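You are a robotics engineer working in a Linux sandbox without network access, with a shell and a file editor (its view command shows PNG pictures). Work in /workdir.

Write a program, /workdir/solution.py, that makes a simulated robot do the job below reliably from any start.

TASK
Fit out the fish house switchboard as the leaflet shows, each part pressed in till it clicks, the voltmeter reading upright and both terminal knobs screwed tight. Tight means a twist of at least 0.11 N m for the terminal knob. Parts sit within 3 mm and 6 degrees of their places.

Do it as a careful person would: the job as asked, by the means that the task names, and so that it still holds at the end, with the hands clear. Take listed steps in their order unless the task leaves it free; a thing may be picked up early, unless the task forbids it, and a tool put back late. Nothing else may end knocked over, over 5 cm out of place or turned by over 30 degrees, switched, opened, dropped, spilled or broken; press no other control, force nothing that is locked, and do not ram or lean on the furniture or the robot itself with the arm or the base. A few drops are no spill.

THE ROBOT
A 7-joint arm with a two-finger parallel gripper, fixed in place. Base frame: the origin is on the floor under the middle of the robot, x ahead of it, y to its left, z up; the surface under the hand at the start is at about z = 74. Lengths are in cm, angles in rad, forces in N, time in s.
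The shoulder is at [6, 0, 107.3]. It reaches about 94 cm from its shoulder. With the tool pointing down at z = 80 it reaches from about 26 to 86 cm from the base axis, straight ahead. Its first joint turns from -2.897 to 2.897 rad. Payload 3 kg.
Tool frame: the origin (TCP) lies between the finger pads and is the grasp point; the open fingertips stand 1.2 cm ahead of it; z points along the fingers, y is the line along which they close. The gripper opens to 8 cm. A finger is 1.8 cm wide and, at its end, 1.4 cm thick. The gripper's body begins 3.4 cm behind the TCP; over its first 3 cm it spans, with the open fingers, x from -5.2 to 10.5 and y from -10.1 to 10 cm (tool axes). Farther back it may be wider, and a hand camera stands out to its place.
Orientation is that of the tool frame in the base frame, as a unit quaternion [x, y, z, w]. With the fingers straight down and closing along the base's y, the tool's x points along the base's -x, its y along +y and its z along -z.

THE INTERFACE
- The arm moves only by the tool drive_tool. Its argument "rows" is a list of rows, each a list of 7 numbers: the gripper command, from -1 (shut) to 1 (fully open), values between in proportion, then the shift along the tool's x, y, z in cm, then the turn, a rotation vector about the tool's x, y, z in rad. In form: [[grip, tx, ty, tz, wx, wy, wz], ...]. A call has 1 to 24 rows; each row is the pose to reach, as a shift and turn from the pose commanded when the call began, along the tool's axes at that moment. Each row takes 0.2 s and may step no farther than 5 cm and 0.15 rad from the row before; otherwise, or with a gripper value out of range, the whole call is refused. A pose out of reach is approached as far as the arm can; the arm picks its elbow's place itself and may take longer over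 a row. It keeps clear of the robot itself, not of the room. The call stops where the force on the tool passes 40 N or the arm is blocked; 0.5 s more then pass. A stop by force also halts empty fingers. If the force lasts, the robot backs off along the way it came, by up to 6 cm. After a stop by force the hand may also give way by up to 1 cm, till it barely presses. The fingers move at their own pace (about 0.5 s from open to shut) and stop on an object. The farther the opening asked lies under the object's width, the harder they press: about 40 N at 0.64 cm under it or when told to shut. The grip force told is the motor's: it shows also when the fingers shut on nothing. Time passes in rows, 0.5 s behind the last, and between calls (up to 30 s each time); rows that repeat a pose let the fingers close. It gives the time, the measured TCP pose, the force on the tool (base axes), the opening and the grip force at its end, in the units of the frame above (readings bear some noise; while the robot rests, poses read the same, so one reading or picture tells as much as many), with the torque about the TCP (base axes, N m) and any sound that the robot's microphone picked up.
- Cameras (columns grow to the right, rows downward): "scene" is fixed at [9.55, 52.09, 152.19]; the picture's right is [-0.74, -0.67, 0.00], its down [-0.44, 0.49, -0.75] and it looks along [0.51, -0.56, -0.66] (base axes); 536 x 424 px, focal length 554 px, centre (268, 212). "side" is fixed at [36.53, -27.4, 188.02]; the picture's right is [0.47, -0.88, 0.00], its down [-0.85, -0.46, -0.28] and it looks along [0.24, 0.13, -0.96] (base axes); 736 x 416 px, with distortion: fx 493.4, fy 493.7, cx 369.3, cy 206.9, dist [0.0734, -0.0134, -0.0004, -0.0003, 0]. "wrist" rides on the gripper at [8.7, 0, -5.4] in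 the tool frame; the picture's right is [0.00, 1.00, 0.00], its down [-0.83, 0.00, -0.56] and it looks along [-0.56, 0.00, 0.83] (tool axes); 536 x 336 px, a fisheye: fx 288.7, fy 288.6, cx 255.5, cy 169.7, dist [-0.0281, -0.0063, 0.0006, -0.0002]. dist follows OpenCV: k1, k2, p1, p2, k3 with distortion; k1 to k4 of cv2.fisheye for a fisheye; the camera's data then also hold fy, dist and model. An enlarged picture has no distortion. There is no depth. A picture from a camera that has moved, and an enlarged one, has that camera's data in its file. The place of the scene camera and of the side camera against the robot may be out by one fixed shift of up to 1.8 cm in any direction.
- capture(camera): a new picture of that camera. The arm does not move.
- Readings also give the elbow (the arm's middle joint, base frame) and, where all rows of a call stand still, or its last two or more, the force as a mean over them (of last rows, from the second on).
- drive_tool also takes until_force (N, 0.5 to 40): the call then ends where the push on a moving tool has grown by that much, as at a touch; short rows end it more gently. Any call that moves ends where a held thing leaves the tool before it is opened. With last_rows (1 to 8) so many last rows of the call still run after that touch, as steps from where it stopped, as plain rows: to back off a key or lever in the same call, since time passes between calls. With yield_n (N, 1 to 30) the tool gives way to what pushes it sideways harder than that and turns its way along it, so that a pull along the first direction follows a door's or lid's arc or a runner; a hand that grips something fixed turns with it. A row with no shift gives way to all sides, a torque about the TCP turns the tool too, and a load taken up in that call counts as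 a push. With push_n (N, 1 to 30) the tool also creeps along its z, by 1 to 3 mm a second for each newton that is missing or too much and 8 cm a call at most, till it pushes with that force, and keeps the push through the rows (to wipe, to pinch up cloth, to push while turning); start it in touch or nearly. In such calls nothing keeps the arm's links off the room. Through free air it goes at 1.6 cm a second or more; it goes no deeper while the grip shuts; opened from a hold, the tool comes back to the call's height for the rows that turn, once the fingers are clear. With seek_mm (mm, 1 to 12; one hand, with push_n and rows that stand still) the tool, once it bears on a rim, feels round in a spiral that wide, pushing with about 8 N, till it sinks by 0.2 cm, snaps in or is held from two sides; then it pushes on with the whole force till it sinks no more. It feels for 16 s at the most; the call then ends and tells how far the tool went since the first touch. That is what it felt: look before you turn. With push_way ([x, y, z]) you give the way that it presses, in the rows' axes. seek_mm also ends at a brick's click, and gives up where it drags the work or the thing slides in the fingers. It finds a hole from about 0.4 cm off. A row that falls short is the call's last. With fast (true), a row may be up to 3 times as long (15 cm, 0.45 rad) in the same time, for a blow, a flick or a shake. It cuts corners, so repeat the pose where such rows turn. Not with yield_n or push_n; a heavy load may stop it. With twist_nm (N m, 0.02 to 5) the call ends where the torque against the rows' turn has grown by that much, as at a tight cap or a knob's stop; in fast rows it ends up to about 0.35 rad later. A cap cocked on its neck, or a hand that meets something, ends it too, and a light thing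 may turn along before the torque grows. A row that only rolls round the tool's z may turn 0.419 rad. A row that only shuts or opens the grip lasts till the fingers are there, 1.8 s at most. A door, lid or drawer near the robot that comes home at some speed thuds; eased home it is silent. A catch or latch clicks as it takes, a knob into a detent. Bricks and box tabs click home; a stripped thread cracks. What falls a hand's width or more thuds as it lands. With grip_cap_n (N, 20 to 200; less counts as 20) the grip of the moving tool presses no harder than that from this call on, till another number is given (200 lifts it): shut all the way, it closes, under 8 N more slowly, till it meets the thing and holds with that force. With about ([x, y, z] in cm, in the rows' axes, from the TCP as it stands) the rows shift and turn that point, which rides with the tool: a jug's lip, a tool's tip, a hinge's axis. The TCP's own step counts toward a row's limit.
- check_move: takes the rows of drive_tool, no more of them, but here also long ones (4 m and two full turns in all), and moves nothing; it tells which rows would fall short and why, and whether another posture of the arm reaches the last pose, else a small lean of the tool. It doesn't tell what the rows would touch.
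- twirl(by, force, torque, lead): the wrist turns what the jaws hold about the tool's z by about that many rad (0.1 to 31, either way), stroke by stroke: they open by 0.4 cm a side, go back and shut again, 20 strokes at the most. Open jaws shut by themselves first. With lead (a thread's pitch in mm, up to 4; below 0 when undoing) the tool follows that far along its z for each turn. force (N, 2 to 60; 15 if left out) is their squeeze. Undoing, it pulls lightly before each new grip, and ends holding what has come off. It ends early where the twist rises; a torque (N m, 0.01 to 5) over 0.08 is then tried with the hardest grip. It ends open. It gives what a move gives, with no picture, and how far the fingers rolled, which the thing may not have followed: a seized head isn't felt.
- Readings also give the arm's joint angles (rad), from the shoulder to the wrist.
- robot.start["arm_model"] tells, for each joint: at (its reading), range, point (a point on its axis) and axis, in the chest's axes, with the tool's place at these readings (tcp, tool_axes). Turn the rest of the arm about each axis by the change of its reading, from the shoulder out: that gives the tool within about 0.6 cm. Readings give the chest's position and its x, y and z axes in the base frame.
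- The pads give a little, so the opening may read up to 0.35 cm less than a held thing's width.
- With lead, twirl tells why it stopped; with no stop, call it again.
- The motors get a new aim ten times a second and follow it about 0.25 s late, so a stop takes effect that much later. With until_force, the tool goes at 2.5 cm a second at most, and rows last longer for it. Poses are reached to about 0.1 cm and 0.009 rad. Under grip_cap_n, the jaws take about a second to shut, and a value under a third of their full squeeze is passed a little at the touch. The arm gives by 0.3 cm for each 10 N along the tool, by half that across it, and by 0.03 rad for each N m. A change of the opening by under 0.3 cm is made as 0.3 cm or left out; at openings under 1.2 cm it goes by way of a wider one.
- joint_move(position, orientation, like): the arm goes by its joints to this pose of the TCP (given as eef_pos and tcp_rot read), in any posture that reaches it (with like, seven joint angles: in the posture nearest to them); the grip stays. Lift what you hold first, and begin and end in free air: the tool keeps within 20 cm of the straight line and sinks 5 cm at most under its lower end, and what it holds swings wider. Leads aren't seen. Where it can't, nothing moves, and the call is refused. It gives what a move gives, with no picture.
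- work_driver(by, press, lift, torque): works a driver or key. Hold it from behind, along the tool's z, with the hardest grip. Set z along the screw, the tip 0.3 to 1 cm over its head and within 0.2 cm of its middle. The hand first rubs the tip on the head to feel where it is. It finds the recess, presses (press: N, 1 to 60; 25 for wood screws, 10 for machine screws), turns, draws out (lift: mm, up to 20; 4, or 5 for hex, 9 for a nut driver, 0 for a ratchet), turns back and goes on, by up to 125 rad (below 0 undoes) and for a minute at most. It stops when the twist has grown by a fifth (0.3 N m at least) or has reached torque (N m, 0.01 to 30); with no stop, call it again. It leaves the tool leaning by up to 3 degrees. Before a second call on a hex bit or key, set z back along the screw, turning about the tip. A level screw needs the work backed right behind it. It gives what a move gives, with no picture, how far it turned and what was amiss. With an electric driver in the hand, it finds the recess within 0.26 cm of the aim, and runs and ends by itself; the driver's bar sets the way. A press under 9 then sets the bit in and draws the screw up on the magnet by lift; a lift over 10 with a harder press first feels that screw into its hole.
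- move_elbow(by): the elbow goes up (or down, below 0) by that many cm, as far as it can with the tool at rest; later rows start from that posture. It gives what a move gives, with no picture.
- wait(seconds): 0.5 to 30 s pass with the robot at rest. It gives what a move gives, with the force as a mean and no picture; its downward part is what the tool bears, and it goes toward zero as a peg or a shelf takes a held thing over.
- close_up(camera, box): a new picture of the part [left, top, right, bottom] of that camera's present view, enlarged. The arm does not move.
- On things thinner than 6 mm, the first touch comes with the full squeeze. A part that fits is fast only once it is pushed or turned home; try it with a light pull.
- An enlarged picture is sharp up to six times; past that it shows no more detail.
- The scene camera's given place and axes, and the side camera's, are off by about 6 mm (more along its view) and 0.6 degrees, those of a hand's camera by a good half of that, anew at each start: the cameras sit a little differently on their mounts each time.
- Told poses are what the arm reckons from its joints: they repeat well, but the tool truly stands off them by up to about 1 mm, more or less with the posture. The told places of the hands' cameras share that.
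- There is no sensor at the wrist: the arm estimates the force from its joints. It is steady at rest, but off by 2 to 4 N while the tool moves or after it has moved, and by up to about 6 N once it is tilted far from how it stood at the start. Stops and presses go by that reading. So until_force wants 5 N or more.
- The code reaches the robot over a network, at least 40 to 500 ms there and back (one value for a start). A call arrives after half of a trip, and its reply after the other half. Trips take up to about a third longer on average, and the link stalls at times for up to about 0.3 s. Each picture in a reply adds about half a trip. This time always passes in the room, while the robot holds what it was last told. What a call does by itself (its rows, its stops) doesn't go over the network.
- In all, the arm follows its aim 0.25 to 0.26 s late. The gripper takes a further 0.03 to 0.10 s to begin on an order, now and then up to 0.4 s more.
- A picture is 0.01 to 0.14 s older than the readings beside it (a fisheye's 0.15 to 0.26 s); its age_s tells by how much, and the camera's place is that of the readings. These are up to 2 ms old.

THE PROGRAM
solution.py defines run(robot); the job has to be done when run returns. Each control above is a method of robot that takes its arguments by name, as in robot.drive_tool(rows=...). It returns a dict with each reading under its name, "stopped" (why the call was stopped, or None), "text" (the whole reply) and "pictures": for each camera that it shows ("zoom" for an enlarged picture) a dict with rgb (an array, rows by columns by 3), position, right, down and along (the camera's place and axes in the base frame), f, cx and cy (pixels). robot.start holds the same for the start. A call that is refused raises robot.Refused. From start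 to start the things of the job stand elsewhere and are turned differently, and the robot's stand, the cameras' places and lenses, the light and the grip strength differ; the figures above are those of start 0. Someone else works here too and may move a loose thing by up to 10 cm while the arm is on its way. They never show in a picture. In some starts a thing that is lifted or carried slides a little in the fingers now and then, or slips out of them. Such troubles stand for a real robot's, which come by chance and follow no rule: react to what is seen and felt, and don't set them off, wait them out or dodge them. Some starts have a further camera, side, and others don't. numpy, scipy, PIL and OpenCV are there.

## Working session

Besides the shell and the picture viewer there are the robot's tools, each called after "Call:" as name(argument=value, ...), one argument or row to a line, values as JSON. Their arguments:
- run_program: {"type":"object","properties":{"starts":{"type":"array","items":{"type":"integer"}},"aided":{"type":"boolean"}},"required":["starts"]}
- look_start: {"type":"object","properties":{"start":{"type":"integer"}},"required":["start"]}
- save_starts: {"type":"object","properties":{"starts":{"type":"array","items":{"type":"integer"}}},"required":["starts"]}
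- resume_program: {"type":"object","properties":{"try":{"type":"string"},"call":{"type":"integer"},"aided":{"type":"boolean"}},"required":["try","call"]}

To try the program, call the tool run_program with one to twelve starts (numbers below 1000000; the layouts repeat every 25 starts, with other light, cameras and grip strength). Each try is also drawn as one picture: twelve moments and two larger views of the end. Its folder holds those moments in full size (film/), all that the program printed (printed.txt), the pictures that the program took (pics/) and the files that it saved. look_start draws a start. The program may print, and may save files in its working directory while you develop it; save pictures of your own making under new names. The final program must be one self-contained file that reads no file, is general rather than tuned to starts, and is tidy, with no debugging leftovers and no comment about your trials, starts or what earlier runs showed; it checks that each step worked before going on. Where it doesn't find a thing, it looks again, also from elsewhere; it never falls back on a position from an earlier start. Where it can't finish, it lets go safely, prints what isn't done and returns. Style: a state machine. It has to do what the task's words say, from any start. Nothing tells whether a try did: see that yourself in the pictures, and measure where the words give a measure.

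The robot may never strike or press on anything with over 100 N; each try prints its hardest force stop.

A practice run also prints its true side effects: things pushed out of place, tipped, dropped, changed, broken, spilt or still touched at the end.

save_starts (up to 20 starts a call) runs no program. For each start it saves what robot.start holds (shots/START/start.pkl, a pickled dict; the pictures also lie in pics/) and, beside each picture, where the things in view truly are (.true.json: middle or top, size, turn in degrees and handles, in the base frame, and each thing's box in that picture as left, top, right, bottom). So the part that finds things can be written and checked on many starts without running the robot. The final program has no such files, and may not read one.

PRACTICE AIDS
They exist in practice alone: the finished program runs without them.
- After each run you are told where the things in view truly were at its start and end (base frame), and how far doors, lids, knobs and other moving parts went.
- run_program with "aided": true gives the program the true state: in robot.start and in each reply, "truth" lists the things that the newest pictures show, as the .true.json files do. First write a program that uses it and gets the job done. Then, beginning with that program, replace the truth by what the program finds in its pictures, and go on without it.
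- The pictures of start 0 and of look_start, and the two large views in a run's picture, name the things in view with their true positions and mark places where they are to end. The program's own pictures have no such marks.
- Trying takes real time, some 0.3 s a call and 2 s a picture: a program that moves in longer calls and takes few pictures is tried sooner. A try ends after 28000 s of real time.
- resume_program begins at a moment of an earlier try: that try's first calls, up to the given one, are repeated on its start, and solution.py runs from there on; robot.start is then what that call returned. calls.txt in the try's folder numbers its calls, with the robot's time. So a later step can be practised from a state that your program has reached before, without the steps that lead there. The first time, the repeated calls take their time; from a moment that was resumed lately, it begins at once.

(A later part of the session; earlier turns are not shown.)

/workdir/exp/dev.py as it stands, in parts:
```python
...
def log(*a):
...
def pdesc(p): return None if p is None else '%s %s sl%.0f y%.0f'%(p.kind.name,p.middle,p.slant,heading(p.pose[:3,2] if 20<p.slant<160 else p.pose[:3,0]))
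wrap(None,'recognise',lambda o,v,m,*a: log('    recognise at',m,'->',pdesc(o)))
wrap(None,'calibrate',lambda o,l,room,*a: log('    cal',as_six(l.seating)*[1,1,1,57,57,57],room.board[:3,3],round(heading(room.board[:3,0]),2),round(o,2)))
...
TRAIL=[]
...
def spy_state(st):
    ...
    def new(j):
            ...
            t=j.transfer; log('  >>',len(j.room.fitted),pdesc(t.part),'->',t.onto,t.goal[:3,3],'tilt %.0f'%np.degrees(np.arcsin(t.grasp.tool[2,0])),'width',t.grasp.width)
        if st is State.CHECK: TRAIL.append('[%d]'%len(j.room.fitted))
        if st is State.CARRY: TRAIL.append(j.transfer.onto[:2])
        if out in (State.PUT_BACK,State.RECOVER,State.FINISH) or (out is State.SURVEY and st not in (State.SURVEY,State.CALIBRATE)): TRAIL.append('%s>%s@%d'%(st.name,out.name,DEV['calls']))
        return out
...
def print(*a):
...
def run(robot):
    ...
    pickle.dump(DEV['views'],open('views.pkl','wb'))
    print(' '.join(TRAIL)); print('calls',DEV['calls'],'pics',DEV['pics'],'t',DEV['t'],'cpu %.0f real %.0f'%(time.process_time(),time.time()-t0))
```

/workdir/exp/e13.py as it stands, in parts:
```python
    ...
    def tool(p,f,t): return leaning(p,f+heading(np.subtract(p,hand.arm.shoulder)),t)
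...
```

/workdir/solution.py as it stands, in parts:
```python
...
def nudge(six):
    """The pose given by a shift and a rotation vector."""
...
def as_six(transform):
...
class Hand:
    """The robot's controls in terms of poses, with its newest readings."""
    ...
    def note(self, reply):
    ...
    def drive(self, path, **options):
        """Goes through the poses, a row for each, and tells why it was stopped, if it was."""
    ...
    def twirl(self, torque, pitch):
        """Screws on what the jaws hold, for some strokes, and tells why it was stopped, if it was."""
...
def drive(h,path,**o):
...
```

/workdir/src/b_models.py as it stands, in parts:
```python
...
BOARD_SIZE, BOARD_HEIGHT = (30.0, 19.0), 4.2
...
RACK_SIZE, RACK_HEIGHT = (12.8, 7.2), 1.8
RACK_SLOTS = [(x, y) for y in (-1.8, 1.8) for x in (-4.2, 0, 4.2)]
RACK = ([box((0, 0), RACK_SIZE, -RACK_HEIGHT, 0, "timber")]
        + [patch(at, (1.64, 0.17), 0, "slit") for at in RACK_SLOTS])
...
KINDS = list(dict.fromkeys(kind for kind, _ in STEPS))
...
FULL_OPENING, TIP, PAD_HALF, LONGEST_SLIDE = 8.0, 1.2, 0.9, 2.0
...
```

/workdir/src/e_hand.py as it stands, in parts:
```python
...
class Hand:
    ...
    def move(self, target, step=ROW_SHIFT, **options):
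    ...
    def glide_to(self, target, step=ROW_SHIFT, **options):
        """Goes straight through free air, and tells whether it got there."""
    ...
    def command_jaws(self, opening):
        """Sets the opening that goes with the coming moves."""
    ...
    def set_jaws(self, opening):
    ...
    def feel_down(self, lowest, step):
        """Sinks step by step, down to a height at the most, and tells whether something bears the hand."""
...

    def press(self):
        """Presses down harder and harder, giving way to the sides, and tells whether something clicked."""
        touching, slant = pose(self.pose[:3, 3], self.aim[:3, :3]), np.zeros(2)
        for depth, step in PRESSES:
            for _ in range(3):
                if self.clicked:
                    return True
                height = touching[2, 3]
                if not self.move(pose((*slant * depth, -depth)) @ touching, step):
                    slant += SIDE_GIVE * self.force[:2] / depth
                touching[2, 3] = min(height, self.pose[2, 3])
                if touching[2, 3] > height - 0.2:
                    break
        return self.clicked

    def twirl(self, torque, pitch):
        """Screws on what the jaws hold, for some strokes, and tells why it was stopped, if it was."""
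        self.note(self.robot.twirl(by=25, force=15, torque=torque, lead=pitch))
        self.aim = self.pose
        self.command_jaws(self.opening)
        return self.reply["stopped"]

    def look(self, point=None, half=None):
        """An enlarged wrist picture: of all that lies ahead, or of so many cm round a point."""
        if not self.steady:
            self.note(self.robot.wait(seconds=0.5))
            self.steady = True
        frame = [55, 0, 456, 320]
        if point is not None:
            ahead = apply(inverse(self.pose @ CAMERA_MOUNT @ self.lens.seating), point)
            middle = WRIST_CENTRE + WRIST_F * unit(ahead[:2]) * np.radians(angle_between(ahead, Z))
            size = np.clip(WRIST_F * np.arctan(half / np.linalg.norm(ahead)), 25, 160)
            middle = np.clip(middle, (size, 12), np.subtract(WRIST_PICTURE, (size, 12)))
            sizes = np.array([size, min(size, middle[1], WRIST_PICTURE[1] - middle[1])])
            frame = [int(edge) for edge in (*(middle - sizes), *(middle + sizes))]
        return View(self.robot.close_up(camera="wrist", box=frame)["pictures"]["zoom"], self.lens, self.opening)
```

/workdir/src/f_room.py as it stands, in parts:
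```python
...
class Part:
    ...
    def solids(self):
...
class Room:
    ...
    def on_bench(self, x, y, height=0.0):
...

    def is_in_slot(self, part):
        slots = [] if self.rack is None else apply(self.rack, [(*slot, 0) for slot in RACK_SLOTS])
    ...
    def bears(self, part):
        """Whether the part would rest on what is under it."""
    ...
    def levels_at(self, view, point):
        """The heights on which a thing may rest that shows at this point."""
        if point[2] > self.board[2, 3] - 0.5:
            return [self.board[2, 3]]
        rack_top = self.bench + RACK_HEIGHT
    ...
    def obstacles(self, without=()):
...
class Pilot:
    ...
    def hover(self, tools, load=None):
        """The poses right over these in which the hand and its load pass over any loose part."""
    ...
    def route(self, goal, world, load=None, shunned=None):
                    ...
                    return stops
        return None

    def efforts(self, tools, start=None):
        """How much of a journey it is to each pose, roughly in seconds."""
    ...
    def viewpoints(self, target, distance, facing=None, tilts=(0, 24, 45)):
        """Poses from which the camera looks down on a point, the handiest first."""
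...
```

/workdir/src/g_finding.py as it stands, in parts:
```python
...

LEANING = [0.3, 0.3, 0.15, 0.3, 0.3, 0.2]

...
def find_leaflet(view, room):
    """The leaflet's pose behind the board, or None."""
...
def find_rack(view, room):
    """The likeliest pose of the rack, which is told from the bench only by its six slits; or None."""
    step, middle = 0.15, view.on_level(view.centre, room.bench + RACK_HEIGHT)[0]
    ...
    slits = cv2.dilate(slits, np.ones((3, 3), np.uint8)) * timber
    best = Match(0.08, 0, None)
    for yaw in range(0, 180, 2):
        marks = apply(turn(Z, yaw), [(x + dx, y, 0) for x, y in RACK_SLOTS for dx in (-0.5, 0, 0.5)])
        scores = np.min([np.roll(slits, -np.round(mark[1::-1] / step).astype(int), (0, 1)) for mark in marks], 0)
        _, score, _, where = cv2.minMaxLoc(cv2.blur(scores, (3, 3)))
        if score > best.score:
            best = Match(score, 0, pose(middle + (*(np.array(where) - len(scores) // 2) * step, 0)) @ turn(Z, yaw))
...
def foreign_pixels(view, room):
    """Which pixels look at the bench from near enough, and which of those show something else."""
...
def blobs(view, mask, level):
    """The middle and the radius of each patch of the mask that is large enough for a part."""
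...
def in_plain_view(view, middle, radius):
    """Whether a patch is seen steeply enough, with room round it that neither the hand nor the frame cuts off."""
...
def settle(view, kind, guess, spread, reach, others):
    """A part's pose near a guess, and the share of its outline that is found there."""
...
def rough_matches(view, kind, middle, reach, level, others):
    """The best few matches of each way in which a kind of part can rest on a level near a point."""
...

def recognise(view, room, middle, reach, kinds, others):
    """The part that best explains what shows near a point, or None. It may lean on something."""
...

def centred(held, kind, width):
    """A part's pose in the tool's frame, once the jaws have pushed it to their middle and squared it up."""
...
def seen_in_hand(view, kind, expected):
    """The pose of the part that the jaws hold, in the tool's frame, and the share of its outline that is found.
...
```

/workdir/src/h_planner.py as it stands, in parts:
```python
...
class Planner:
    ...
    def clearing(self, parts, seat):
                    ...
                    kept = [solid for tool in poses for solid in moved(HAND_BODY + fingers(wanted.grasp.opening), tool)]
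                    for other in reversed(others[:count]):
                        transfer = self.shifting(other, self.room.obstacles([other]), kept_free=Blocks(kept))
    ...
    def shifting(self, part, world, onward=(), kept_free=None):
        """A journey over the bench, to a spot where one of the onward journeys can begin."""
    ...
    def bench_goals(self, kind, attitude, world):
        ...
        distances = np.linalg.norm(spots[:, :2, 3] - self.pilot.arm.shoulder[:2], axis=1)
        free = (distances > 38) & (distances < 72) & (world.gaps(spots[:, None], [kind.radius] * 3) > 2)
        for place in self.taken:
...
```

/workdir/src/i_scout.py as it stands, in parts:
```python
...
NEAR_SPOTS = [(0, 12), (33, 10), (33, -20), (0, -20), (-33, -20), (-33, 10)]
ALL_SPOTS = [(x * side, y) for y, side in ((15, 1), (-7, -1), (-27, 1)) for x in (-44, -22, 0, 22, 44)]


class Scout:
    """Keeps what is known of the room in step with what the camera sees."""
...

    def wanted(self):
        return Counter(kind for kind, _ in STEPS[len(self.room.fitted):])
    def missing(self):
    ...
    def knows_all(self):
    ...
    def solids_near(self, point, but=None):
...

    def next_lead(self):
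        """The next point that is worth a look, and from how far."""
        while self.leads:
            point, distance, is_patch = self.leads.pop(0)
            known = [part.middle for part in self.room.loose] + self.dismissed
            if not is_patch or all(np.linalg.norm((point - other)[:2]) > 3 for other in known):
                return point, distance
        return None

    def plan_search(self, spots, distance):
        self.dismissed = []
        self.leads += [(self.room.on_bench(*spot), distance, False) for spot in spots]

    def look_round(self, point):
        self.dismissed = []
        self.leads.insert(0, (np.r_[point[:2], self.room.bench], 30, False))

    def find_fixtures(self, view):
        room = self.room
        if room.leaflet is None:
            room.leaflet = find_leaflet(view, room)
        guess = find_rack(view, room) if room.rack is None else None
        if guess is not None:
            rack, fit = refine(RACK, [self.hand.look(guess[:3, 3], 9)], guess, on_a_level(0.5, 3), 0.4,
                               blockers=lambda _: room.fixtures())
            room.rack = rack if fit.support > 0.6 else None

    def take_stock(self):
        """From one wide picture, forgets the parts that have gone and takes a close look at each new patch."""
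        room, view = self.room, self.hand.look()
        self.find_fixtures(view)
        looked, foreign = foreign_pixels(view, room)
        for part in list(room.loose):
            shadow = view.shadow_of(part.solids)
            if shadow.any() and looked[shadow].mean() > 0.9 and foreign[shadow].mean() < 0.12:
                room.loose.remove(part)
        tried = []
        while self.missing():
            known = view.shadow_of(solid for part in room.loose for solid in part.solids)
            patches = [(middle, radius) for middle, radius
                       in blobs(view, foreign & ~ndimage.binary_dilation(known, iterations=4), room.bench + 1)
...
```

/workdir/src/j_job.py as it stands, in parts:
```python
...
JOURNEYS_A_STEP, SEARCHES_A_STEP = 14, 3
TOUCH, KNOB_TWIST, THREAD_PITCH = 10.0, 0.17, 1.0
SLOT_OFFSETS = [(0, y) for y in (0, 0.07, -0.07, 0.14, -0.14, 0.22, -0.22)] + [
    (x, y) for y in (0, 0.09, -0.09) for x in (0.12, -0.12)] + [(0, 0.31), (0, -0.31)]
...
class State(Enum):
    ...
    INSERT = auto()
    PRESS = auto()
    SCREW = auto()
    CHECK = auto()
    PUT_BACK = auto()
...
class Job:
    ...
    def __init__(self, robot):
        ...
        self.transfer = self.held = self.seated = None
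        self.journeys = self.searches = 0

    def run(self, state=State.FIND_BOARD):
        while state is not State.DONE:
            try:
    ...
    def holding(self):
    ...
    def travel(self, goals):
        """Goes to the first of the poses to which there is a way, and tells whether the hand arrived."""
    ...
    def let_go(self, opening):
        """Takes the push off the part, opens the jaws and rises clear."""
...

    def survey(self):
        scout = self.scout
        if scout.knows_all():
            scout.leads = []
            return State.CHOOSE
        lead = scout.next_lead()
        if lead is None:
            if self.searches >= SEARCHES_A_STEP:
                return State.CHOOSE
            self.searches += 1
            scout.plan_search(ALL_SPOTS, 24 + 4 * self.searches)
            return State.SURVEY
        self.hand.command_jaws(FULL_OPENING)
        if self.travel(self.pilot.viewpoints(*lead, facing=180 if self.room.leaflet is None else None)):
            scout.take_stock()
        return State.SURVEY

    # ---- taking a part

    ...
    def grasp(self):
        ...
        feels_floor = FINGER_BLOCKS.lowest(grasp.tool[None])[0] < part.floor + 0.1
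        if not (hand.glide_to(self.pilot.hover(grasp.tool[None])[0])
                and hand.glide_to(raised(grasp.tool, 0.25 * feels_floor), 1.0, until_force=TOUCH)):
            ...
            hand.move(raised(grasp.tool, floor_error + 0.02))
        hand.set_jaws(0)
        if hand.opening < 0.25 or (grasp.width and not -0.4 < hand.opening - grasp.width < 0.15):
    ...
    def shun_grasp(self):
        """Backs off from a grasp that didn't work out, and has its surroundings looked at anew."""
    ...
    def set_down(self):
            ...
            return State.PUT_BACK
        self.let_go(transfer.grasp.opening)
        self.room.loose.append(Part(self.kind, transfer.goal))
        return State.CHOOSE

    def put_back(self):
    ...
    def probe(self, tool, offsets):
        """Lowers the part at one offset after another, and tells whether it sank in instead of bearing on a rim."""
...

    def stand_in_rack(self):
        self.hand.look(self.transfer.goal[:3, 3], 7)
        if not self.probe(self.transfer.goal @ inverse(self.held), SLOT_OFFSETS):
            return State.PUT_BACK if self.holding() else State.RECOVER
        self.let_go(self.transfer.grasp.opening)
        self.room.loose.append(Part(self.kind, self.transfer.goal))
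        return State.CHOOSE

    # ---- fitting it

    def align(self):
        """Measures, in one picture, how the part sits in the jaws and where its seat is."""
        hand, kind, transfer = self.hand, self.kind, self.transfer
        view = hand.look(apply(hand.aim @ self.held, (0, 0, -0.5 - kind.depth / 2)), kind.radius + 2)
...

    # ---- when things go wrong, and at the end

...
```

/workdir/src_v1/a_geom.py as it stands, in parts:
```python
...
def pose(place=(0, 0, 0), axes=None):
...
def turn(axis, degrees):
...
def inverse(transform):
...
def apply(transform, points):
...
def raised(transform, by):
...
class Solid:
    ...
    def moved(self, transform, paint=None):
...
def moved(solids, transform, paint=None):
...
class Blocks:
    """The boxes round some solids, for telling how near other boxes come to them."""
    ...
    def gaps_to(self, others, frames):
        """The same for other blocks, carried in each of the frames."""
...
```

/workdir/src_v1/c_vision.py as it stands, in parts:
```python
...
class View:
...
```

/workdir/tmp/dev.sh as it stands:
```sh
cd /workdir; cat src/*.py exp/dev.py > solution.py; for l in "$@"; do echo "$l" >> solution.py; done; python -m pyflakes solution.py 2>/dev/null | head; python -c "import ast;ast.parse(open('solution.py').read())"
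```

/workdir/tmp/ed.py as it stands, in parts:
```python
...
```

```bash
cd /workdir/tmp; cat > t.py <<'EOF'
from ed import sub, rep
sub('src/g_finding.py','def recognise(','def centred(','''def best_guess(view, guesses, spread, reach, others):
    """The part that the best of some rough matches settles into, and the share of its outline that is found."""
    best, best_merit = (None, 0.0), 0.0
    for kind, match in sorted(guesses, key=lambda guess: -guess[1].score)[:14]:
        if match.score > max(0.2, best_merit):
            found, support = settle(view, kind, match.pose, spread, reach, others)
            if support > 0.55 and match.score * support ** 2 > best_merit:
                best, best_merit = (Part(kind, found), support), match.score * support ** 2
    return best


def recognise(view, room, middle, reach, kinds, others):
    """The part that best explains what shows near a point, or None. It may lean on one of the other solids."""
    guesses = []
    for level in room.levels_at(view, middle):
        higher = [solid for solid in others if solid.points[:, 2].max() > level + 0.7]
        areas = view.flat_tones(middle, reach + 1, 0.1, higher).sum((0, 1)) * 0.1 ** 2
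        guesses += [(kind, match) for kind in kinds if areas[TONES.index(kind.colour)] > 0.25
                    for match in rough_matches(view, kind, middle, reach, level, higher)
                    if match.share > 0.4 and room.bears(Part(kind, match.pose))]
    part, support = best_guess(view, guesses, on_a_level(0.3, 10), 0.25, others)
    if support < SURE and others:
        leaning_part, better = best_guess(view, guesses, LEANING, 0.4, others)
        if better > SURE + 0.08 and Blocks(others).gaps_to(Blocks(leaning_part.hull), np.eye(4)[None])[0] < 0.2:
            return leaning_part
    return part if support >= SURE or not room.is_over_board(middle) else None


''')
rep('src/g_finding.py',"LEANING = [0.3,","SURE, LEANING = 0.72, [0.3,")
rep('src/f_room.py',"        if point[2] > self.board[2, 3] - 0.5:\n","        if self.is_over_board(point):\n")
rep('src/f_room.py',"    def is_in_slot(","""    def is_over_board(self, point):
        x, y, z = apply(inverse(self.board), point)
        return abs(x) < BOARD_SIZE[0] / 2 and abs(y) < BOARD_SIZE[1] / 2 and z > -0.5

    def is_in_slot(""")
sub('src/g_finding.py','''    best = Match(0.08, 0, None)''','''        _, score, _, where''','''    best = Match(0.08, 0, None)
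    for yaw in range(0, 180, 2):
        marks = apply(turn(Z, yaw), [(x + dx, y, 0) for x, y in RACK_SLOTS for dx in (-0.5, 0, 0.5)])
        shown = np.array([np.roll(slits, -np.round(mark[1::-1] / step).astype(int), (0, 1)) for mark in marks])
        scores = np.partition(shown.reshape(len(RACK_SLOTS), 3, *slits.shape).min(1), 1, axis=0)[:2].mean(0)
''')
rep('src/g_finding.py',"which is told from the bench only by its six slits; or None.","which is told from the bench only by its slits, of which one may be hidden.")
sub('src/i_scout.py','class Scout:','    def wanted(','''BOARD_SPOTS = [(x, y) for y in (-4.5, 4.5) for x in (-10, 0, 10)]


class Reason(Enum):
    """Why a point is worth a look."""
    SEARCH = auto()
    PATCH = auto()
    DOUBT = auto()


class Scout:
    """Keeps what is known of the room in step with what the camera sees."""

    def __init__(self, hand, room):
        self.hand, self.room = hand, room
        self.leads, self.dismissed = [], []

''')
sub('src/i_scout.py','    def next_lead(',None,'''    def next_lead(self):
        """The next point that is worth a look, and from how far; or None."""
        while self.leads:
            point, distance, reason = self.leads.pop(0)
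            known = [part.middle for part in self.room.loose] + self.dismissed
            is_new = reason is not Reason.PATCH or all(np.linalg.norm((point - other)[:2]) > 3 for other in known)
            if reason is Reason.DOUBT or (is_new and not self.knows_all()):
                return point, distance
        return None

    def plan_search(self, spots, distance, board_too=False):
        self.dismissed = []
        self.leads += [(self.room.on_bench(*spot), distance, Reason.SEARCH) for spot in spots]
        self.leads += [(apply(self.room.board, (*spot, 0)), 22, Reason.SEARCH) for spot in BOARD_SPOTS * board_too]

    def look_round(self, point):
        """Puts the surroundings of a point first among the leads, on the bench and on the board."""
        self.dismissed = []
        on_top = [apply(self.room.board, (*spot, 0)) for spot in BOARD_SPOTS]
        on_top = sorted((np.linalg.norm((spot - point)[:2]), i) for i, spot in enumerate(on_top))
        self.leads[:0] = [(np.r_[point[:2], self.room.bench], 30, Reason.DOUBT)] + [
            (apply(self.room.board, (*BOARD_SPOTS[i], 0)), 22, Reason.SEARCH) for distance, i in on_top if distance < 12]

    def rack_near(self, guess):
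        """The rack's pose after a close look at a guess, or None."""
        if guess is None:
            return None
        others = [solid for solid in self.solids_near(guess[:3, 3]) if solid.paint != "timber"]
        rack, fit = refine(RACK, [self.hand.look(guess[:3, 3], 9)], guess, on_a_level(0.5, 3), 0.4, blockers=lambda _: others)
        return rack if fit.support > 0.6 else None

    def find_fixtures(self, view):
        room = self.room
        if room.leaflet is None:
            room.leaflet = find_leaflet(view, room)
        if room.rack is not None and in_plain_view(view, room.rack[:3, 3], RACK_SIZE[0] / 2):
            room.rack = self.rack_near(room.rack)
        if room.rack is None:
            room.rack = self.rack_near(find_rack(view, room))

    def take_stock(self, point):
        """Forgets the parts that have gone from a wide picture, and takes a close look at each new patch in it."""
        room, view = self.room, self.hand.look()
        self.find_fixtures(view)
        looked, foreign = foreign_pixels(view, room)
        for part in list(room.loose):
            shadow = view.shadow_of(part.solids)
            if shadow.any() and looked[shadow].mean() > 0.9 and foreign[shadow].mean() < 0.12:
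                room.loose.remove(part)
        tried = []
        while self.missing():
            known = view.shadow_of(solid for part in room.loose for solid in part.solids)
            patches = [(middle, radius) for middle, radius
                       in blobs(view, foreign & ~ndimage.binary_dilation(known, iterations=4), room.bench + 1)
                       if radius < 9 and all(np.linalg.norm(middle - other) > 1 for other in tried)
                       and sum(np.linalg.norm(middle - other) < 2 for other in self.dismissed) < 2]
            if not patches:
                break
            middle, radius = patches[0]
            tried.append(middle)
            if not in_plain_view(view, middle, radius):
                self.leads.append((middle, 28, Reason.PATCH))
            elif not self.identify(self.hand.look(middle, max(3, radius + 1.5)), middle, 0.7 * radius, self.wanted()):
                self.dismissed.append(middle)
        if self.missing() and room.is_over_board(point):
            self.identify(self.hand.look(point, 8), point, 6, self.missing())

    def identify(self, view, middle, reach, kinds):
        part = recognise(view, self.room, middle, max(reach, 1.5), kinds, self.solids_near(middle))
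        if part is None or any(np.linalg.norm(part.middle - other.middle) < 1 for other in self.room.loose):
            return None
        self.room.loose.append(part)
        return part

    def look_again(self, part):
        """Takes a close look at a part's place, and returns the part that is there now, or None."""
        view = self.hand.look(part.middle, part.kind.radius + 1.5)
        spread = [0.1, 0.1, 0.02, 0.05, 0.05, 0.05] if self.room.is_in_slot(part) else on_a_level(0.3, 10)
        found, support = settle(view, part.kind, part.pose, spread, 0.3, self.solids_near(part.middle, part))
        self.room.loose.remove(part)
        if support < SURE:
            return self.identify(view, part.middle, 1.5, self.wanted())
        alike = [found @ turn(Z, yaw) for yaw in range(0, 360, part.kind.repeat or 360)]
        self.room.loose.append(Part(part.kind, max(alike, key=lambda other: other[:3, 0] @ part.pose[:3, 0])))
        return self.room.loose[-1]


''')
rep('src/i_scout.py',"for x in (-44, -22, 0, 22, 44)]\n\n\nBOARD_SPOTS","for x in (-44, -22, 0, 22, 44)]\nBOARD_SPOTS")
sub('src/j_job.py','    def survey(','    # ---- taking a part','''    def survey(self):
        scout = self.scout
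        lead = scout.next_lead()
        if lead is None:
            if scout.knows_all() or self.searches >= SEARCHES_A_STEP:
                return State.CHOOSE
            self.searches += 1
            scout.plan_search(ALL_SPOTS, 24 + 4 * self.searches, board_too=True)
            return State.SURVEY
        self.hand.command_jaws(FULL_OPENING)
        if self.travel(self.pilot.viewpoints(*lead, facing=180 if self.room.leaflet is None else None)):
            scout.take_stock(lead[0])
        return State.SURVEY

''')
sub('src/j_job.py','''        if not (hand.glide_to(self.pilot.hover(grasp.tool[None])[0])''','''        hand.set_jaws(0)''','''        if not hand.glide_to(self.pilot.hover(grasp.tool[None])[0]):
            return self.shun_grasp()
        touched = not hand.glide_to(raised(grasp.tool, 0.25 * feels_floor), 1.0, until_force=TOUCH)
        if feels_floor and not touched:
            touched = hand.feel_down(grasp.tool[2, 3] - 0.65, 0.45)
        miss = hand.pose[:3, 3] - grasp.tool[:3, 3]
        if np.linalg.norm(miss[:2]) > 0.3 or abs(miss[2]) > 0.25:
            return self.shun_grasp()
        floor_error = miss[2] * feels_floor
        if touched:
            hand.move(raised(grasp.tool, miss[2] + (0.02 if feels_floor else 0.1)))
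''')
rep('src/j_job.py',"""        self.let_go(transfer.grasp.opening)
        self.room.loose.append(Part(self.kind, transfer.goal))
        return State.CHOOSE
""","""        self.let_go(transfer.grasp.opening)
        self.room.loose.append(Part(self.kind, transfer.goal))
        return State.SURVEY if self.scout.leads else State.CHOOSE
""")
sub('src/j_job.py','    def stand_in_rack(','        self.let_go(self.transfer.grasp.opening)','''    def stand_in_rack(self):
        """Makes sure that the fuse hasn't slid and that the rack hasn't moved, and sets the fuse into its slot."""
        slot = self.transfer.goal[:3, 3]
        view = self.hand.look(slot, 7)
        held, support = seen_in_hand(view, self.kind, self.held)
        if support > 0.6 and np.linalg.norm((held - self.held)[:3, 3]) > 0.3:
            self.held = held
        _, fit = refine(RACK, [view], self.room.rack, on_a_level(0.5, 3), 0.4,
                        blockers=lambda _: moved(self.kind.solids, view.tool @ self.held))
        if fit.support < 0.45 or not self.probe(self.transfer.goal @ inverse(self.held), SLOT_OFFSETS):
            self.scout.look_round(slot)
            return State.PUT_BACK if self.holding() else State.RECOVER
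''')
sub('src/h_planner.py','''                    for other in reversed(others[:count]):''','''        return None

    def reachable''','''                    kept = Blocks(kept)
                    for other in sorted(others[:count], key=lambda other: kept.gaps_to(Blocks(other.kind.hull), other.pose[None])):
                        transfer = self.shifting(other, self.room.obstacles([other]), kept_free=kept)
                        if transfer:
                            return transfer
''')
rep('src/h_planner.py',"(distances > 38)","(distances > 43)")
rep('exp/dev.py',"lambda o,v,m,*a: log('    recognise at'","lambda o,v,room,m,*a: log('    recognise at'")
EOF
python t.py; cd ..; sh tmp/dev.sh; ls runs/025_start7 | grep -v "^st_"; ls runs/025_start7 | grep screw; grep -n "SCREW" runs/025_start7/log.txt; cat exp/e14.py | head -30
```

```text
calls.txt
film
film.png
log.txt
pics
printed.txt
solution.py
views.pkl
st_0452_screw.pkl
st_0468_screw.pkl
649:SCREW c452 t690 cpu47
676:SCREW c468 t847 cpu48

np.set_printoptions(precision=2,suppress=True,linewidth=200)
def run(robot):
    import pickle
    st=dict(robot.start); s0=pickle.load(open('/workdir/shots/19/start.pkl','rb'))
    print('keys',[k for k in s0 if k not in st])
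    class R:
        start={**s0,**st}; Refused=robot.Refused
        def __getattr__(s,n): return getattr(robot,n)
    hand=Hand(R()); arm=hand.arm; hand.asked=0
    def go(T,q):
        try: hand.swing_to(T,q)
        except robot.Refused as e: return 'R' if 'no way' in str(e) else 'X:'+str(e)[:60]
        return '.' if np.abs(hand.joints-q).max()<0.15 else '~%.1f'%np.abs(hand.joints-q).max()
    qb=np.array([0.8467883243156104, 0.29100584814029035, 0.0046630558392867965, 2.374587980842442, 1.674357756447279, 0.4245910753362452, -2.3041990276428352]); B=arm.forward(qb[None])[0][0]
    A=hand.pose; qa=hand.joints; print(qa,A[:3,3],hand.opening)
    for up in (0,4,10):
        a,b=raised(A,up),raised(B,up); q1,q2=arm.solve(np.array([a,b]),np.array([qa,qb]))[0]
        P=arm.forward(np.linspace(q1,q2,9))[0]
        print(up,go(a,q1),go(b,q2),go(a,q1),'tcp',P[:,2,3],'body',BODY_BLOCKS.lowest(P))
        Q=np.linspace(q1,q2,9)
        print('   from start',[(go(T,q),go(a,q1)) for T,q in list(zip(P,Q))[2:]])
        print('   steps',[go(T,q) for T,q in zip(P,Q)], 'back',[go(T,q) for T,q in zip(P[::-2],Q[::-2])])
```

```bash
cd /workdir; cat > exp/e15.py <<'EOF'

np.set_printoptions(precision=3,suppress=True,linewidth=200)
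def run(robot):
    hand=Hand(robot); hand.asked=0
    print([k for k in robot.start])
    def knob():
        r=robot.close_up(camera='wrist',box=[155,70,355,270])
        return [{k:v for k,v in t.items() if k not in('box','size')} for t in r.get('truth',[]) if 'knob' in t['name'] and t['centre'][2]>78]
    print(knob())
    for i in range(4):
        r=robot.twirl(by=25,force=15,torque=0.17,lead=1); hand.note(r)
        print(r['stopped'],r['fingers rolled'],r['strokes'],r['eef_pos'],r['ft_torque'],r.get('heard'),hand.joints[6],knob())
        if r['stopped']: break
    print(r['text'][-600:])
    hand.aim=hand.pose; hand.set_jaws(0); print('shut',hand.reply['ft_torque'],hand.opening,hand.reply['finger_force'])
    base=hand.aim
    for a in list(np.arange(0.02,0.2,0.02))+list(np.arange(0.25,1.0,0.1)):
        T=base@nudge(np.r_[0,0,0,0,0,a]); hand.drive([T,T,T])
        print('%.2f rolled %.3f Mz %.3f'%(a,as_six(inverse(base)@hand.pose)[5],hand.reply['ft_torque'][2]),hand.reply.get('heard',''),hand.reply['stopped'] or '',[t.get('yaw') for t in knob()])
EOF
cat src/*.py exp/e15.py > solution.py
```

```text
(no output)
```

Call:
resume_program(
  try="025_start7",
  call=453,
  aided=true,
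)

```text
start 7: the program ran to its end; ended at 865 s after 40 calls; force stops 0; side effects: pp knob red is still touched; picture: runs/026_start7/film.png
truly, at the start (base frame, cm): flat fuse middle [75.9, -27.6, 74.2], turned 24.0 degrees; flat fuse middle [69.1, -25.5, 74.2], turned -154.0 degrees; flat fuse middle [43.0, -13.9, 74.2], turned 52.0 degrees; flat fuse middle [72.4, -44.9, 74.2], turned 47.0 degrees; flat fuse middle [75.6, -33.3, 74.2], turned 129.0 degrees; flat fuse middle [64.2, -25.1, 74.2], turned 130.0 degrees; fuse cover middle [44.2, -23.6, 75.2], turned 58.0 degrees; cube relay middle [51.4, -14.3, 75.4], turned -40.0 degrees; cube relay middle [72.2, 44.7, 75.4], turned 98.0 degrees; rocker switch middle [52.6, 24.8, 75.2], turned -126.0 degrees; rocker switch middle [44.9, 3.6, 75.2], turned -77.0 degrees; rocker switch middle [52.1, -4.3, 75.2], turned 140.0 degrees; voltmeter middle [59.0, 26.9, 75.8], turned -169.0 degrees; usb charger middle [43.1, 10.5, 75.8], turned -50.0 degrees; power outlet middle [73.9, 34.3, 75.8], turned -78.0 degrees; dome lamp middle [36.5, 29.0, 75.7], turned -123.0 degrees
truly, at the end (base frame, cm): flat fuse middle [63.6, -10.1, 79.9], turned 90.0 degrees; flat fuse middle [58.4, -10.0, 79.9], turned 90.0 degrees; flat fuse middle [58.4, -12.5, 79.9], turned 90.0 degrees; flat fuse middle [61.0, -12.6, 79.9], turned 90.0 degrees; flat fuse middle [63.6, -12.5, 79.9], turned 90.0 degrees; flat fuse middle [61.0, -10.1, 79.9], turned 90.0 degrees; fuse cover middle [61.0, -11.3, 80.0], turned 90.0 degrees; cube relay middle [51.4, -14.3, 75.4], turned -40.0 degrees; cube relay middle [72.2, 44.7, 75.4], turned 98.0 degrees; rocker switch middle [52.6, 24.8, 75.2], turned -126.0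 degrees; rocker switch middle [44.9, 3.6, 75.2], turned -77.0 degrees; rocker switch middle [52.1, -4.3, 75.2], turned 140.0 degrees; voltmeter middle [59.0, 26.9, 75.8], turned -169.0 degrees; usb charger middle [43.1, 10.5, 75.8], turned -50.0 degrees; power outlet middle [73.9, 34.3, 75.8], turned -78.0 degrees; dome lamp middle [36.5, 29.0, 75.7], turned -123.0 degrees
['stopped', 'text', 'time_s', 'eef_pos', 'tcp_rot', 'ft_force', 'ft_torque', 'gripper_width', 'finger_force', 'joint angles', 'elbow', "joints allow a turn about the tool's z of", 'chest position', 'chest axes', 'truth', 'pictures', 'arm_model']
[]
None 19.897 7 [70.24, -8.75, 80.83] [-0.13, 0.0, 0.09] None 1.918 []
the twist at the wrist rose to the torque asked for 17.541 8 [70.2, -8.78, 80.47] [-0.08, -0.03, -0.08] None 0.005 []
time_s: 828.8
eef_pos: [70.2, -8.78, 80.47]
tcp_rot: [0.085, 0.996, -0.001, -0.01]
ft_force: [1.0, -1.0, 2.2]
mean force: [1.21, -0.91, 2.23]
ft_torque: [-0.08, -0.03, -0.08]
gripper_width: 3.11
finger_force: 0.0
joint angles: [-0.086, 0.682, -0.052, 1.799, 0.049, 0.679, 0.005]
elbow: [32.19, -2.71, 126.6]
chest position: [-0.01, 0.0, 107.3]
chest axes: [[1.0, 0.0, 0.0], [0.0, 1.0, 0.0], [0.0, 0.0, 1.0]]
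fingers rolled: 17.541
strokes: 8
stopped: the twist at the wrist rose to the torque asked for
shut [-0.07, -0.04, -0.15] 1.87 44.2
0.02 rolled 0.018 Mz 0.050   []
0.04 rolled 0.040 Mz -0.050   []
0.06 rolled 0.056 Mz 0.030   []
0.08 rolled 0.078 Mz 0.040   []
0.10 rolled 0.093 Mz 0.270   []
0.12 rolled 0.111 Mz 0.350   []
0.14 rolled 0.131 Mz 0.540   []
0.16 rolled 0.149 Mz 0.470   []
0.18 rolled 0.167 Mz 0.460   []
0.25 rolled 0.242 Mz 0.490   []
0.35 rolled 0.345 Mz 0.400   []
0.45 rolled 0.450 Mz 0.070   []
0.55 rolled 0.551 Mz 0.190   []
0.65 rolled 0.642 Mz 0.360   []
0.75 rolled 0.741 Mz 0.500   []
0.85 rolled 0.840 Mz 0.320   []
0.95 rolled 0.949 Mz 0.230   []
```

```bash
cd /workdir; cat > exp/e15.py <<'EOF'

np.set_printoptions(precision=3,suppress=True,linewidth=200)
def run(robot):
    hand=Hand(robot); hand.asked=0
    def knob(full=False):
        out=[]
        for cam in ('wrist',):
            r=robot.capture(camera=cam); T=r.get('truth',[])
            if full: print(type(T),str(T)[:200],[t for t in T if 'knob' in str(t)])
            out+=[(t.get('yaw'),t['centre'][2]) for t in T if 'knob' in str(t) and t['centre'][2]>78]
        return out
    for i in range(4):
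        r=robot.twirl(by=25,force=15,torque=0.17,lead=1); hand.note(r)
        if r['stopped']: break
    print(r['stopped'],r['fingers rolled'],knob(True))
    hand.aim=hand.pose
    def mz(): return np.mean([robot.wait(seconds=0.5)['ft_torque'][2] for _ in range(6)])
    print('open %.3f'%mz()); hand.set_jaws(0); print('shut %.3f'%mz(),knob())
    base=hand.aim
    for a in list(np.arange(0.02,0.17,0.02)):
        T=base@nudge(np.r_[0,0,0,0,0,a]); hand.drive([T,T,T])
        print('%.2f rolled %.3f Mz %.3f'%(a,as_six(inverse(base)@hand.pose)[5],mz()),hand.opening,knob())
    hand.set_jaws(3.1); print('open %.3f'%mz(),knob()); hand.set_jaws(0); print('shut %.3f'%mz()); base=hand.aim
    for a in list(np.arange(0.02,0.11,0.02)):
        T=base@nudge(np.r_[0,0,0,0,0,a]); hand.drive([T,T,T])
        print('%.2f rolled %.3f Mz %.3f'%(a,as_six(inverse(base)@hand.pose)[5],mz()),hand.opening,knob())
EOF
cat src/*.py exp/e15.py > solution.py
```

```text
(no output)
```

Call:
resume_program(
  try="025_start7",
  call=453,
  aided=true,
)

```text
start 7: the program ran to its end; ended at 996 s after 136 calls; force stops 0; side effects: pp knob red is still touched; picture: runs/027_start7/film.png
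truly, at the start (base frame, cm): flat fuse middle [75.9, -27.6, 74.2], turned 24.0 degrees; flat fuse middle [69.1, -25.5, 74.2], turned -154.0 degrees; flat fuse middle [43.0, -13.9, 74.2], turned 52.0 degrees; flat fuse middle [72.4, -44.9, 74.2], turned 47.0 degrees; flat fuse middle [75.6, -33.3, 74.2], turned 129.0 degrees; flat fuse middle [64.2, -25.1, 74.2], turned 130.0 degrees; fuse cover middle [44.2, -23.6, 75.2], turned 58.0 degrees; cube relay middle [51.4, -14.3, 75.4], turned -40.0 degrees; cube relay middle [72.2, 44.7, 75.4], turned 98.0 degrees; rocker switch middle [52.6, 24.8, 75.2], turned -126.0 degrees; rocker switch middle [44.9, 3.6, 75.2], turned -77.0 degrees; rocker switch middle [52.1, -4.3, 75.2], turned 140.0 degrees; voltmeter middle [59.0, 26.9, 75.8], turned -169.0 degrees; usb charger middle [43.1, 10.5, 75.8], turned -50.0 degrees; power outlet middle [73.9, 34.3, 75.8], turned -78.0 degrees; dome lamp middle [36.5, 29.0, 75.7], turned -123.0 degrees
truly, at the end (base frame, cm): flat fuse middle [63.6, -10.1, 79.9], turned 90.0 degrees; flat fuse middle [58.4, -10.0, 79.9], turned 90.0 degrees; flat fuse middle [58.4, -12.5, 79.9], turned 90.0 degrees; flat fuse middle [61.0, -12.6, 79.9], turned 90.0 degrees; flat fuse middle [63.6, -12.5, 79.9], turned 90.0 degrees; flat fuse middle [61.0, -10.1, 79.9], turned 90.0 degrees; fuse cover middle [61.0, -11.3, 80.0], turned 90.0 degrees; cube relay middle [51.4, -14.3, 75.4], turned -40.0 degrees; cube relay middle [72.2, 44.7, 75.4], turned 98.0 degrees; rocker switch middle [52.6, 24.8, 75.2], turned -126.0 degrees; rocker switch middle [44.9, 3.6, 75.2], turned -77.0 degrees; rocker switch middle [52.1, -4.3, 75.2], turned 140.0 degrees; voltmeter middle [59.0, 26.9, 75.8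], turned -169.0 degrees; usb charger middle [43.1, 10.5, 75.8], turned -50.0 degrees; power outlet middle [73.9, 34.3, 75.8], turned -78.0 degrees; dome lamp middle [36.5, 29.0, 75.7], turned -123.0 degrees
<class 'list'> [{'name': 'flat fuse', 'centre': [63.6, -10.1, 79.9], 'size': [1.9, 0.5, 1.9], 'yaw': 90.0, 'tilt': 0, 'foot_top_z': [78.9, 80.8]}, {'name': 'flat fuse', 'centre': [58.4, -10.0, 79.9], 'size': [1.9, 0 []
the twist at the wrist rose to the torque asked for 17.558 []
open 0.033
shut 0.055 []
0.02 rolled 0.010 Mz 0.148 1.87 []
0.04 rolled 0.032 Mz 0.247 1.89 []
0.06 rolled 0.046 Mz 0.225 1.87 []
0.08 rolled 0.069 Mz 0.283 1.89 []
0.10 rolled 0.085 Mz 0.212 1.89 []
0.12 rolled 0.110 Mz 0.282 1.91 []
0.14 rolled 0.132 Mz 0.225 1.91 []
0.16 rolled 0.146 Mz 0.217 1.91 []
open 0.128 []
shut 0.133
0.02 rolled 0.008 Mz 0.252 1.91 []
0.04 rolled 0.035 Mz 0.283 1.91 []
0.06 rolled 0.049 Mz 0.235 1.93 []
0.08 rolled 0.070 Mz 0.258 1.93 []
0.10 rolled 0.097 Mz 0.233 1.93 []
```

```bash
cd /workdir; cat > exp/e15.py <<'EOF'

def run(robot):
    for tq in (0.3,0.3,0.3,0.3,0.45,0.7):
        r=robot.twirl(by=25,force=15,torque=tq,lead=1)
        print(tq,r['stopped'],r['fingers rolled'],r['strokes'],r['eef_pos'],r.get('heard'),r['time_s'])
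    robot.drive_tool(rows=[[0,0,0,-4,0,0,0],[0,0,0,-8,0,0,0],[0,0,0,-12,0,0,0]])
EOF
cat src/*.py exp/e15.py > solution.py
```

```text
(no output)
```

Call:
resume_program(
  try="025_start7",
  call=453,
)

```text
start 7: the program ran to its end; ended at 1024 s after 7 calls; force stops 0; side effects: none; picture: runs/028_start7/film.png
truly, at the start (base frame, cm): flat fuse middle [75.9, -27.6, 74.2], turned 24.0 degrees; flat fuse middle [69.1, -25.5, 74.2], turned -154.0 degrees; flat fuse middle [43.0, -13.9, 74.2], turned 52.0 degrees; flat fuse middle [72.4, -44.9, 74.2], turned 47.0 degrees; flat fuse middle [75.6, -33.3, 74.2], turned 129.0 degrees; flat fuse middle [64.2, -25.1, 74.2], turned 130.0 degrees; fuse cover middle [44.2, -23.6, 75.2], turned 58.0 degrees; cube relay middle [51.4, -14.3, 75.4], turned -40.0 degrees; cube relay middle [72.2, 44.7, 75.4], turned 98.0 degrees; rocker switch middle [52.6, 24.8, 75.2], turned -126.0 degrees; rocker switch middle [44.9, 3.6, 75.2], turned -77.0 degrees; rocker switch middle [52.1, -4.3, 75.2], turned 140.0 degrees; voltmeter middle [59.0, 26.9, 75.8], turned -169.0 degrees; usb charger middle [43.1, 10.5, 75.8], turned -50.0 degrees; power outlet middle [73.9, 34.3, 75.8], turned -78.0 degrees; dome lamp middle [36.5, 29.0, 75.7], turned -123.0 degrees
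truly, at the end (base frame, cm): flat fuse middle [63.6, -10.1, 79.9], turned 90.0 degrees; flat fuse middle [58.4, -10.0, 79.9], turned 90.0 degrees; flat fuse middle [58.4, -12.5, 79.9], turned 90.0 degrees; flat fuse middle [61.0, -12.6, 79.9], turned 90.0 degrees; flat fuse middle [63.6, -12.5, 79.9], turned 90.0 degrees; flat fuse middle [61.0, -10.1, 79.9], turned 90.0 degrees; fuse cover middle [61.0, -11.3, 80.0], turned 90.0 degrees; cube relay middle [51.4, -14.3, 75.4], turned -40.0 degrees; cube relay middle [72.2, 44.7, 75.4], turned 98.0 degrees; rocker switch middle [52.6, 24.8, 75.2], turned -126.0 degrees; rocker switch middle [44.9, 3.6, 75.2], turned -77.0 degrees; rocker switch middle [52.1, -4.3, 75.2], turned 140.0 degrees; voltmeter middle [59.0, 26.9, 75.8], turned -169.0 degrees; usb charger middle [43.1, 10.5, 75.8], turned -50.0 degrees; power outlet middle [73.9, 34.3, 75.8], turned -78.0 degrees; dome lamp middle [36.5, 29.0, 75.7], turned -123.0 degrees
0.3 None 19.897 7 [70.25, -8.76, 80.78] None 752.1
0.3 None 18.85 7 [70.27, -8.74, 80.38] None 821.5
0.3 the twist at the wrist rose to the torque asked for 3.211 5 [70.28, -8.76, 80.34] None 863.0
0.3 the twist at the wrist rose to the torque asked for 3.526 4 [70.26, -8.79, 80.27] None 890.5
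0.45 None 9.948 10 [70.3, -8.8, 80.24] None 962.2
0.7 None 17.802 7 [70.19, -8.83, 80.27] None 1022.5
```

```bash
cd /workdir/tmp
cat > t.py <<'EOF'
from ed import sub, rep
sub('src/e_hand.py','    def twirl(','    def look(','''    def twirl(self, by, torque, pitch):
        """Turns what the jaws hold along its thread, for some strokes. Tells how far, and whether the twist stopped it."""
        stopped = self.note(self.robot.twirl(by=by, force=15, torque=torque, lead=pitch * float(np.sign(by))))
        self.aim = self.pose
        self.command_jaws(self.opening)
        return abs(self.reply["fingers rolled"]), "torque" in str(stopped)

    def tighten(self, degrees, torque):
        """Reaches back with open jaws, shuts them hard and turns slowly, up to a twist."""
        start = self.aim
        self.move(start @ turn(Z, -degrees))
        self.set_jaws(0)
        self.drive([start @ turn(Z, back) for back in np.linspace(-degrees, 0, 15)], twist_nm=torque)

''')
sub('src/j_job.py','    def press(self):','    # ---- when things go wrong','''    def press(self):
        self.is_fast = self.hand.press()
        self.let_go(self.transfer.grasp.width + RELEASE)
        return State.CHECK if self.is_fast else State.PRESS_ON_TOP

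    def press_on_top(self):
        """Presses with the shut fingertips, which bear more than a grip does."""
        hand, goal = self.hand, self.transfer.goal
        touching = pose(apply(goal, (self.kind.top + TIP) * Z), hand.aim[:3, :3])
        hand.move(raised(touching, self.kind.entry + 1))
        hand.set_jaws(0)
        hand.feel_down(touching[2, 3] - 0.5, 0.5)
        self.is_fast = hand.press()
        hand.move(raised(touching, self.kind.entry + 1))
        return State.CHECK

    def screw(self):
        """Turns the knob till the twist stays high, and gives it a last firm turn. One that binds early is undone."""
        hand, turned = self.hand, 0.0
        hand.move(raised(hand.aim, hand.pose[2, 3] - hand.aim[2, 3] - 0.15))
        self.is_fast = False
        for _ in range(7):
            rolled, binds = hand.twirl(25, KNOB_TWIST, THREAD_PITCH)
            turned += rolled
            if binds and rolled < 4:
                self.is_fast = turned > LEAST_TURN
                break
        if self.is_fast:
            hand.tighten(32, LAST_TWIST)
        else:
            hand.twirl(-min(turned + 3, 25), LAST_TWIST, THREAD_PITCH)
        self.let_go(self.transfer.grasp.opening)
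        return State.CHECK

    def check(self):
        """Counts a part as fitted only if it clicked or went tight. Any other is taken up again."""
        if self.is_fast:
            self.room.fitted.append(Part(self.kind, self.transfer.goal))
            self.journeys = self.searches = 0
            self.planner.failed.clear()
        else:
            self.room.loose.append(Part(self.kind, raised(self.transfer.goal, self.kind.catch)))
        return State.CHOOSE

''')
rep('src/j_job.py',"    PRESS = auto()\n","    PRESS = auto()\n    PRESS_ON_TOP = auto()\n")
rep('src/j_job.py',"        self.journeys = self.searches = 0\n\n    def run","        self.journeys = self.searches = 0\n        self.is_fast = False\n\n    def run")
rep('src/j_job.py',"TOUCH, KNOB_TWIST, THREAD_PITCH = 10.0, 0.17, 1.0","TOUCH = 10.0\nTHREAD_PITCH, LEAST_TURN, KNOB_TWIST, LAST_TWIST = 1.0, 20.0, 0.17, 0.35")
rep('exp/dev.py',"if st is State.CHECK: TRAIL.append('[%d]'%len(j.room.fitted))","if st is State.CHECK: TRAIL.append('[%d]'%len(j.room.fitted) if j.is_fast else 'LOOSE@%d'%DEV['calls'])")
rep('exp/dev.py',"if out in (State.PUT_BACK,State.RECOVER,State.FINISH) or","if out in (State.PUT_BACK,State.RECOVER,State.PRESS_ON_TOP) or (out is State.FINISH and len(j.room.fitted)<18) or")
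rep('exp/dev.py',"""    print(' '.join(TRAIL)); print(""","""    import re
    print(re.sub(r'(?:(?:be|ra|bo) )+',lambda m:str(len(m[0])//3) ,' '.join(TRAIL)).replace('] ',']')); print(""")
EOF
python t.py; cat > t1.py <<'EOF'
from lib import *
import re
# false positives of the board search, on pictures of the board
for r in sys.argv[1:]:
    d=rundir(r); j=state_at(d,75); L=open(d+'/log.txt').read()
    for n in (1,2,3,4):
        v=runview(d,n); v.lens=j.hand.lens
        for spot in BOARD_SPOTS:
            p=apply(j.room.board,(*spot,0)); q=v.project(p)
            if q.min()<100 or q.max()>430 or n%2: continue
            t0=time.process_time(); o=recognise(v,j.room,p,6,KINDS,j.scout.solids_near(p))
            print(r,n,spot,o and (o.kind.name,apply(inverse(j.room.board),o.middle).round(1),round(o.slant)),'%.1f'%(time.process_time()-t0),flush=True)
EOF
export OMP_NUM_THREADS=1; (python t1.py 025_start1 025_start4 > o0.txt & python t1.py 025_start7 025_start13 >o1.txt; wait); cat o0.txt o1.txt
```

```text
025_start1 2 (0, -4.5) None 3.6
025_start1 2 (10, -4.5) None 3.0
025_start1 2 (-10, 4.5) None 2.7
025_start1 2 (0, 4.5) None 3.5
025_start1 2 (10, 4.5) None 3.6
025_start1 4 (-10, -4.5) None 1.5
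025_start1 4 (0, -4.5) None 2.0
025_start1 4 (-10, 4.5) None 1.6
025_start1 4 (0, 4.5) None 2.3
025_start4 2 (-10, -4.5) None 1.9
025_start4 2 (0, -4.5) None 3.5
025_start4 2 (10, -4.5) None 2.9
025_start4 2 (-10, 4.5) None 2.8
025_start4 2 (0, 4.5) None 3.3
025_start4 2 (10, 4.5) None 2.9
025_start4 4 (-10, -4.5) None 1.7
025_start4 4 (0, -4.5) None 1.7
025_start4 4 (-10, 4.5) None 2.6
025_start4 4 (0, 4.5) None 2.1
025_start7 2 (0, -4.5) None 3.2
025_start7 2 (10, -4.5) None 2.7
025_start7 2 (-10, 4.5) None 2.2
025_start7 2 (0, 4.5) None 3.5
025_start7 2 (10, 4.5) None 3.8
025_start7 4 (-10, -4.5) ('fuse cover', array([-10.9,  -4. ,   1.2]), 0) 1.1
025_start7 4 (0, -4.5) None 2.5
025_start7 4 (-10, 4.5) None 1.8
025_start7 4 (0, 4.5) None 2.0
025_start13 2 (0, -4.5) None 3.5
025_start13 2 (10, -4.5) None 3.0
025_start13 2 (-10, 4.5) None 1.9
025_start13 2 (0, 4.5) None 3.3
025_start13 2 (10, 4.5) None 3.7
025_start13 4 (-10, -4.5) None 1.9
025_start13 4 (0, -4.5) None 2.7
025_start13 4 (-10, 4.5) None 1.8
025_start13 4 (0, 4.5) None 2.6
```

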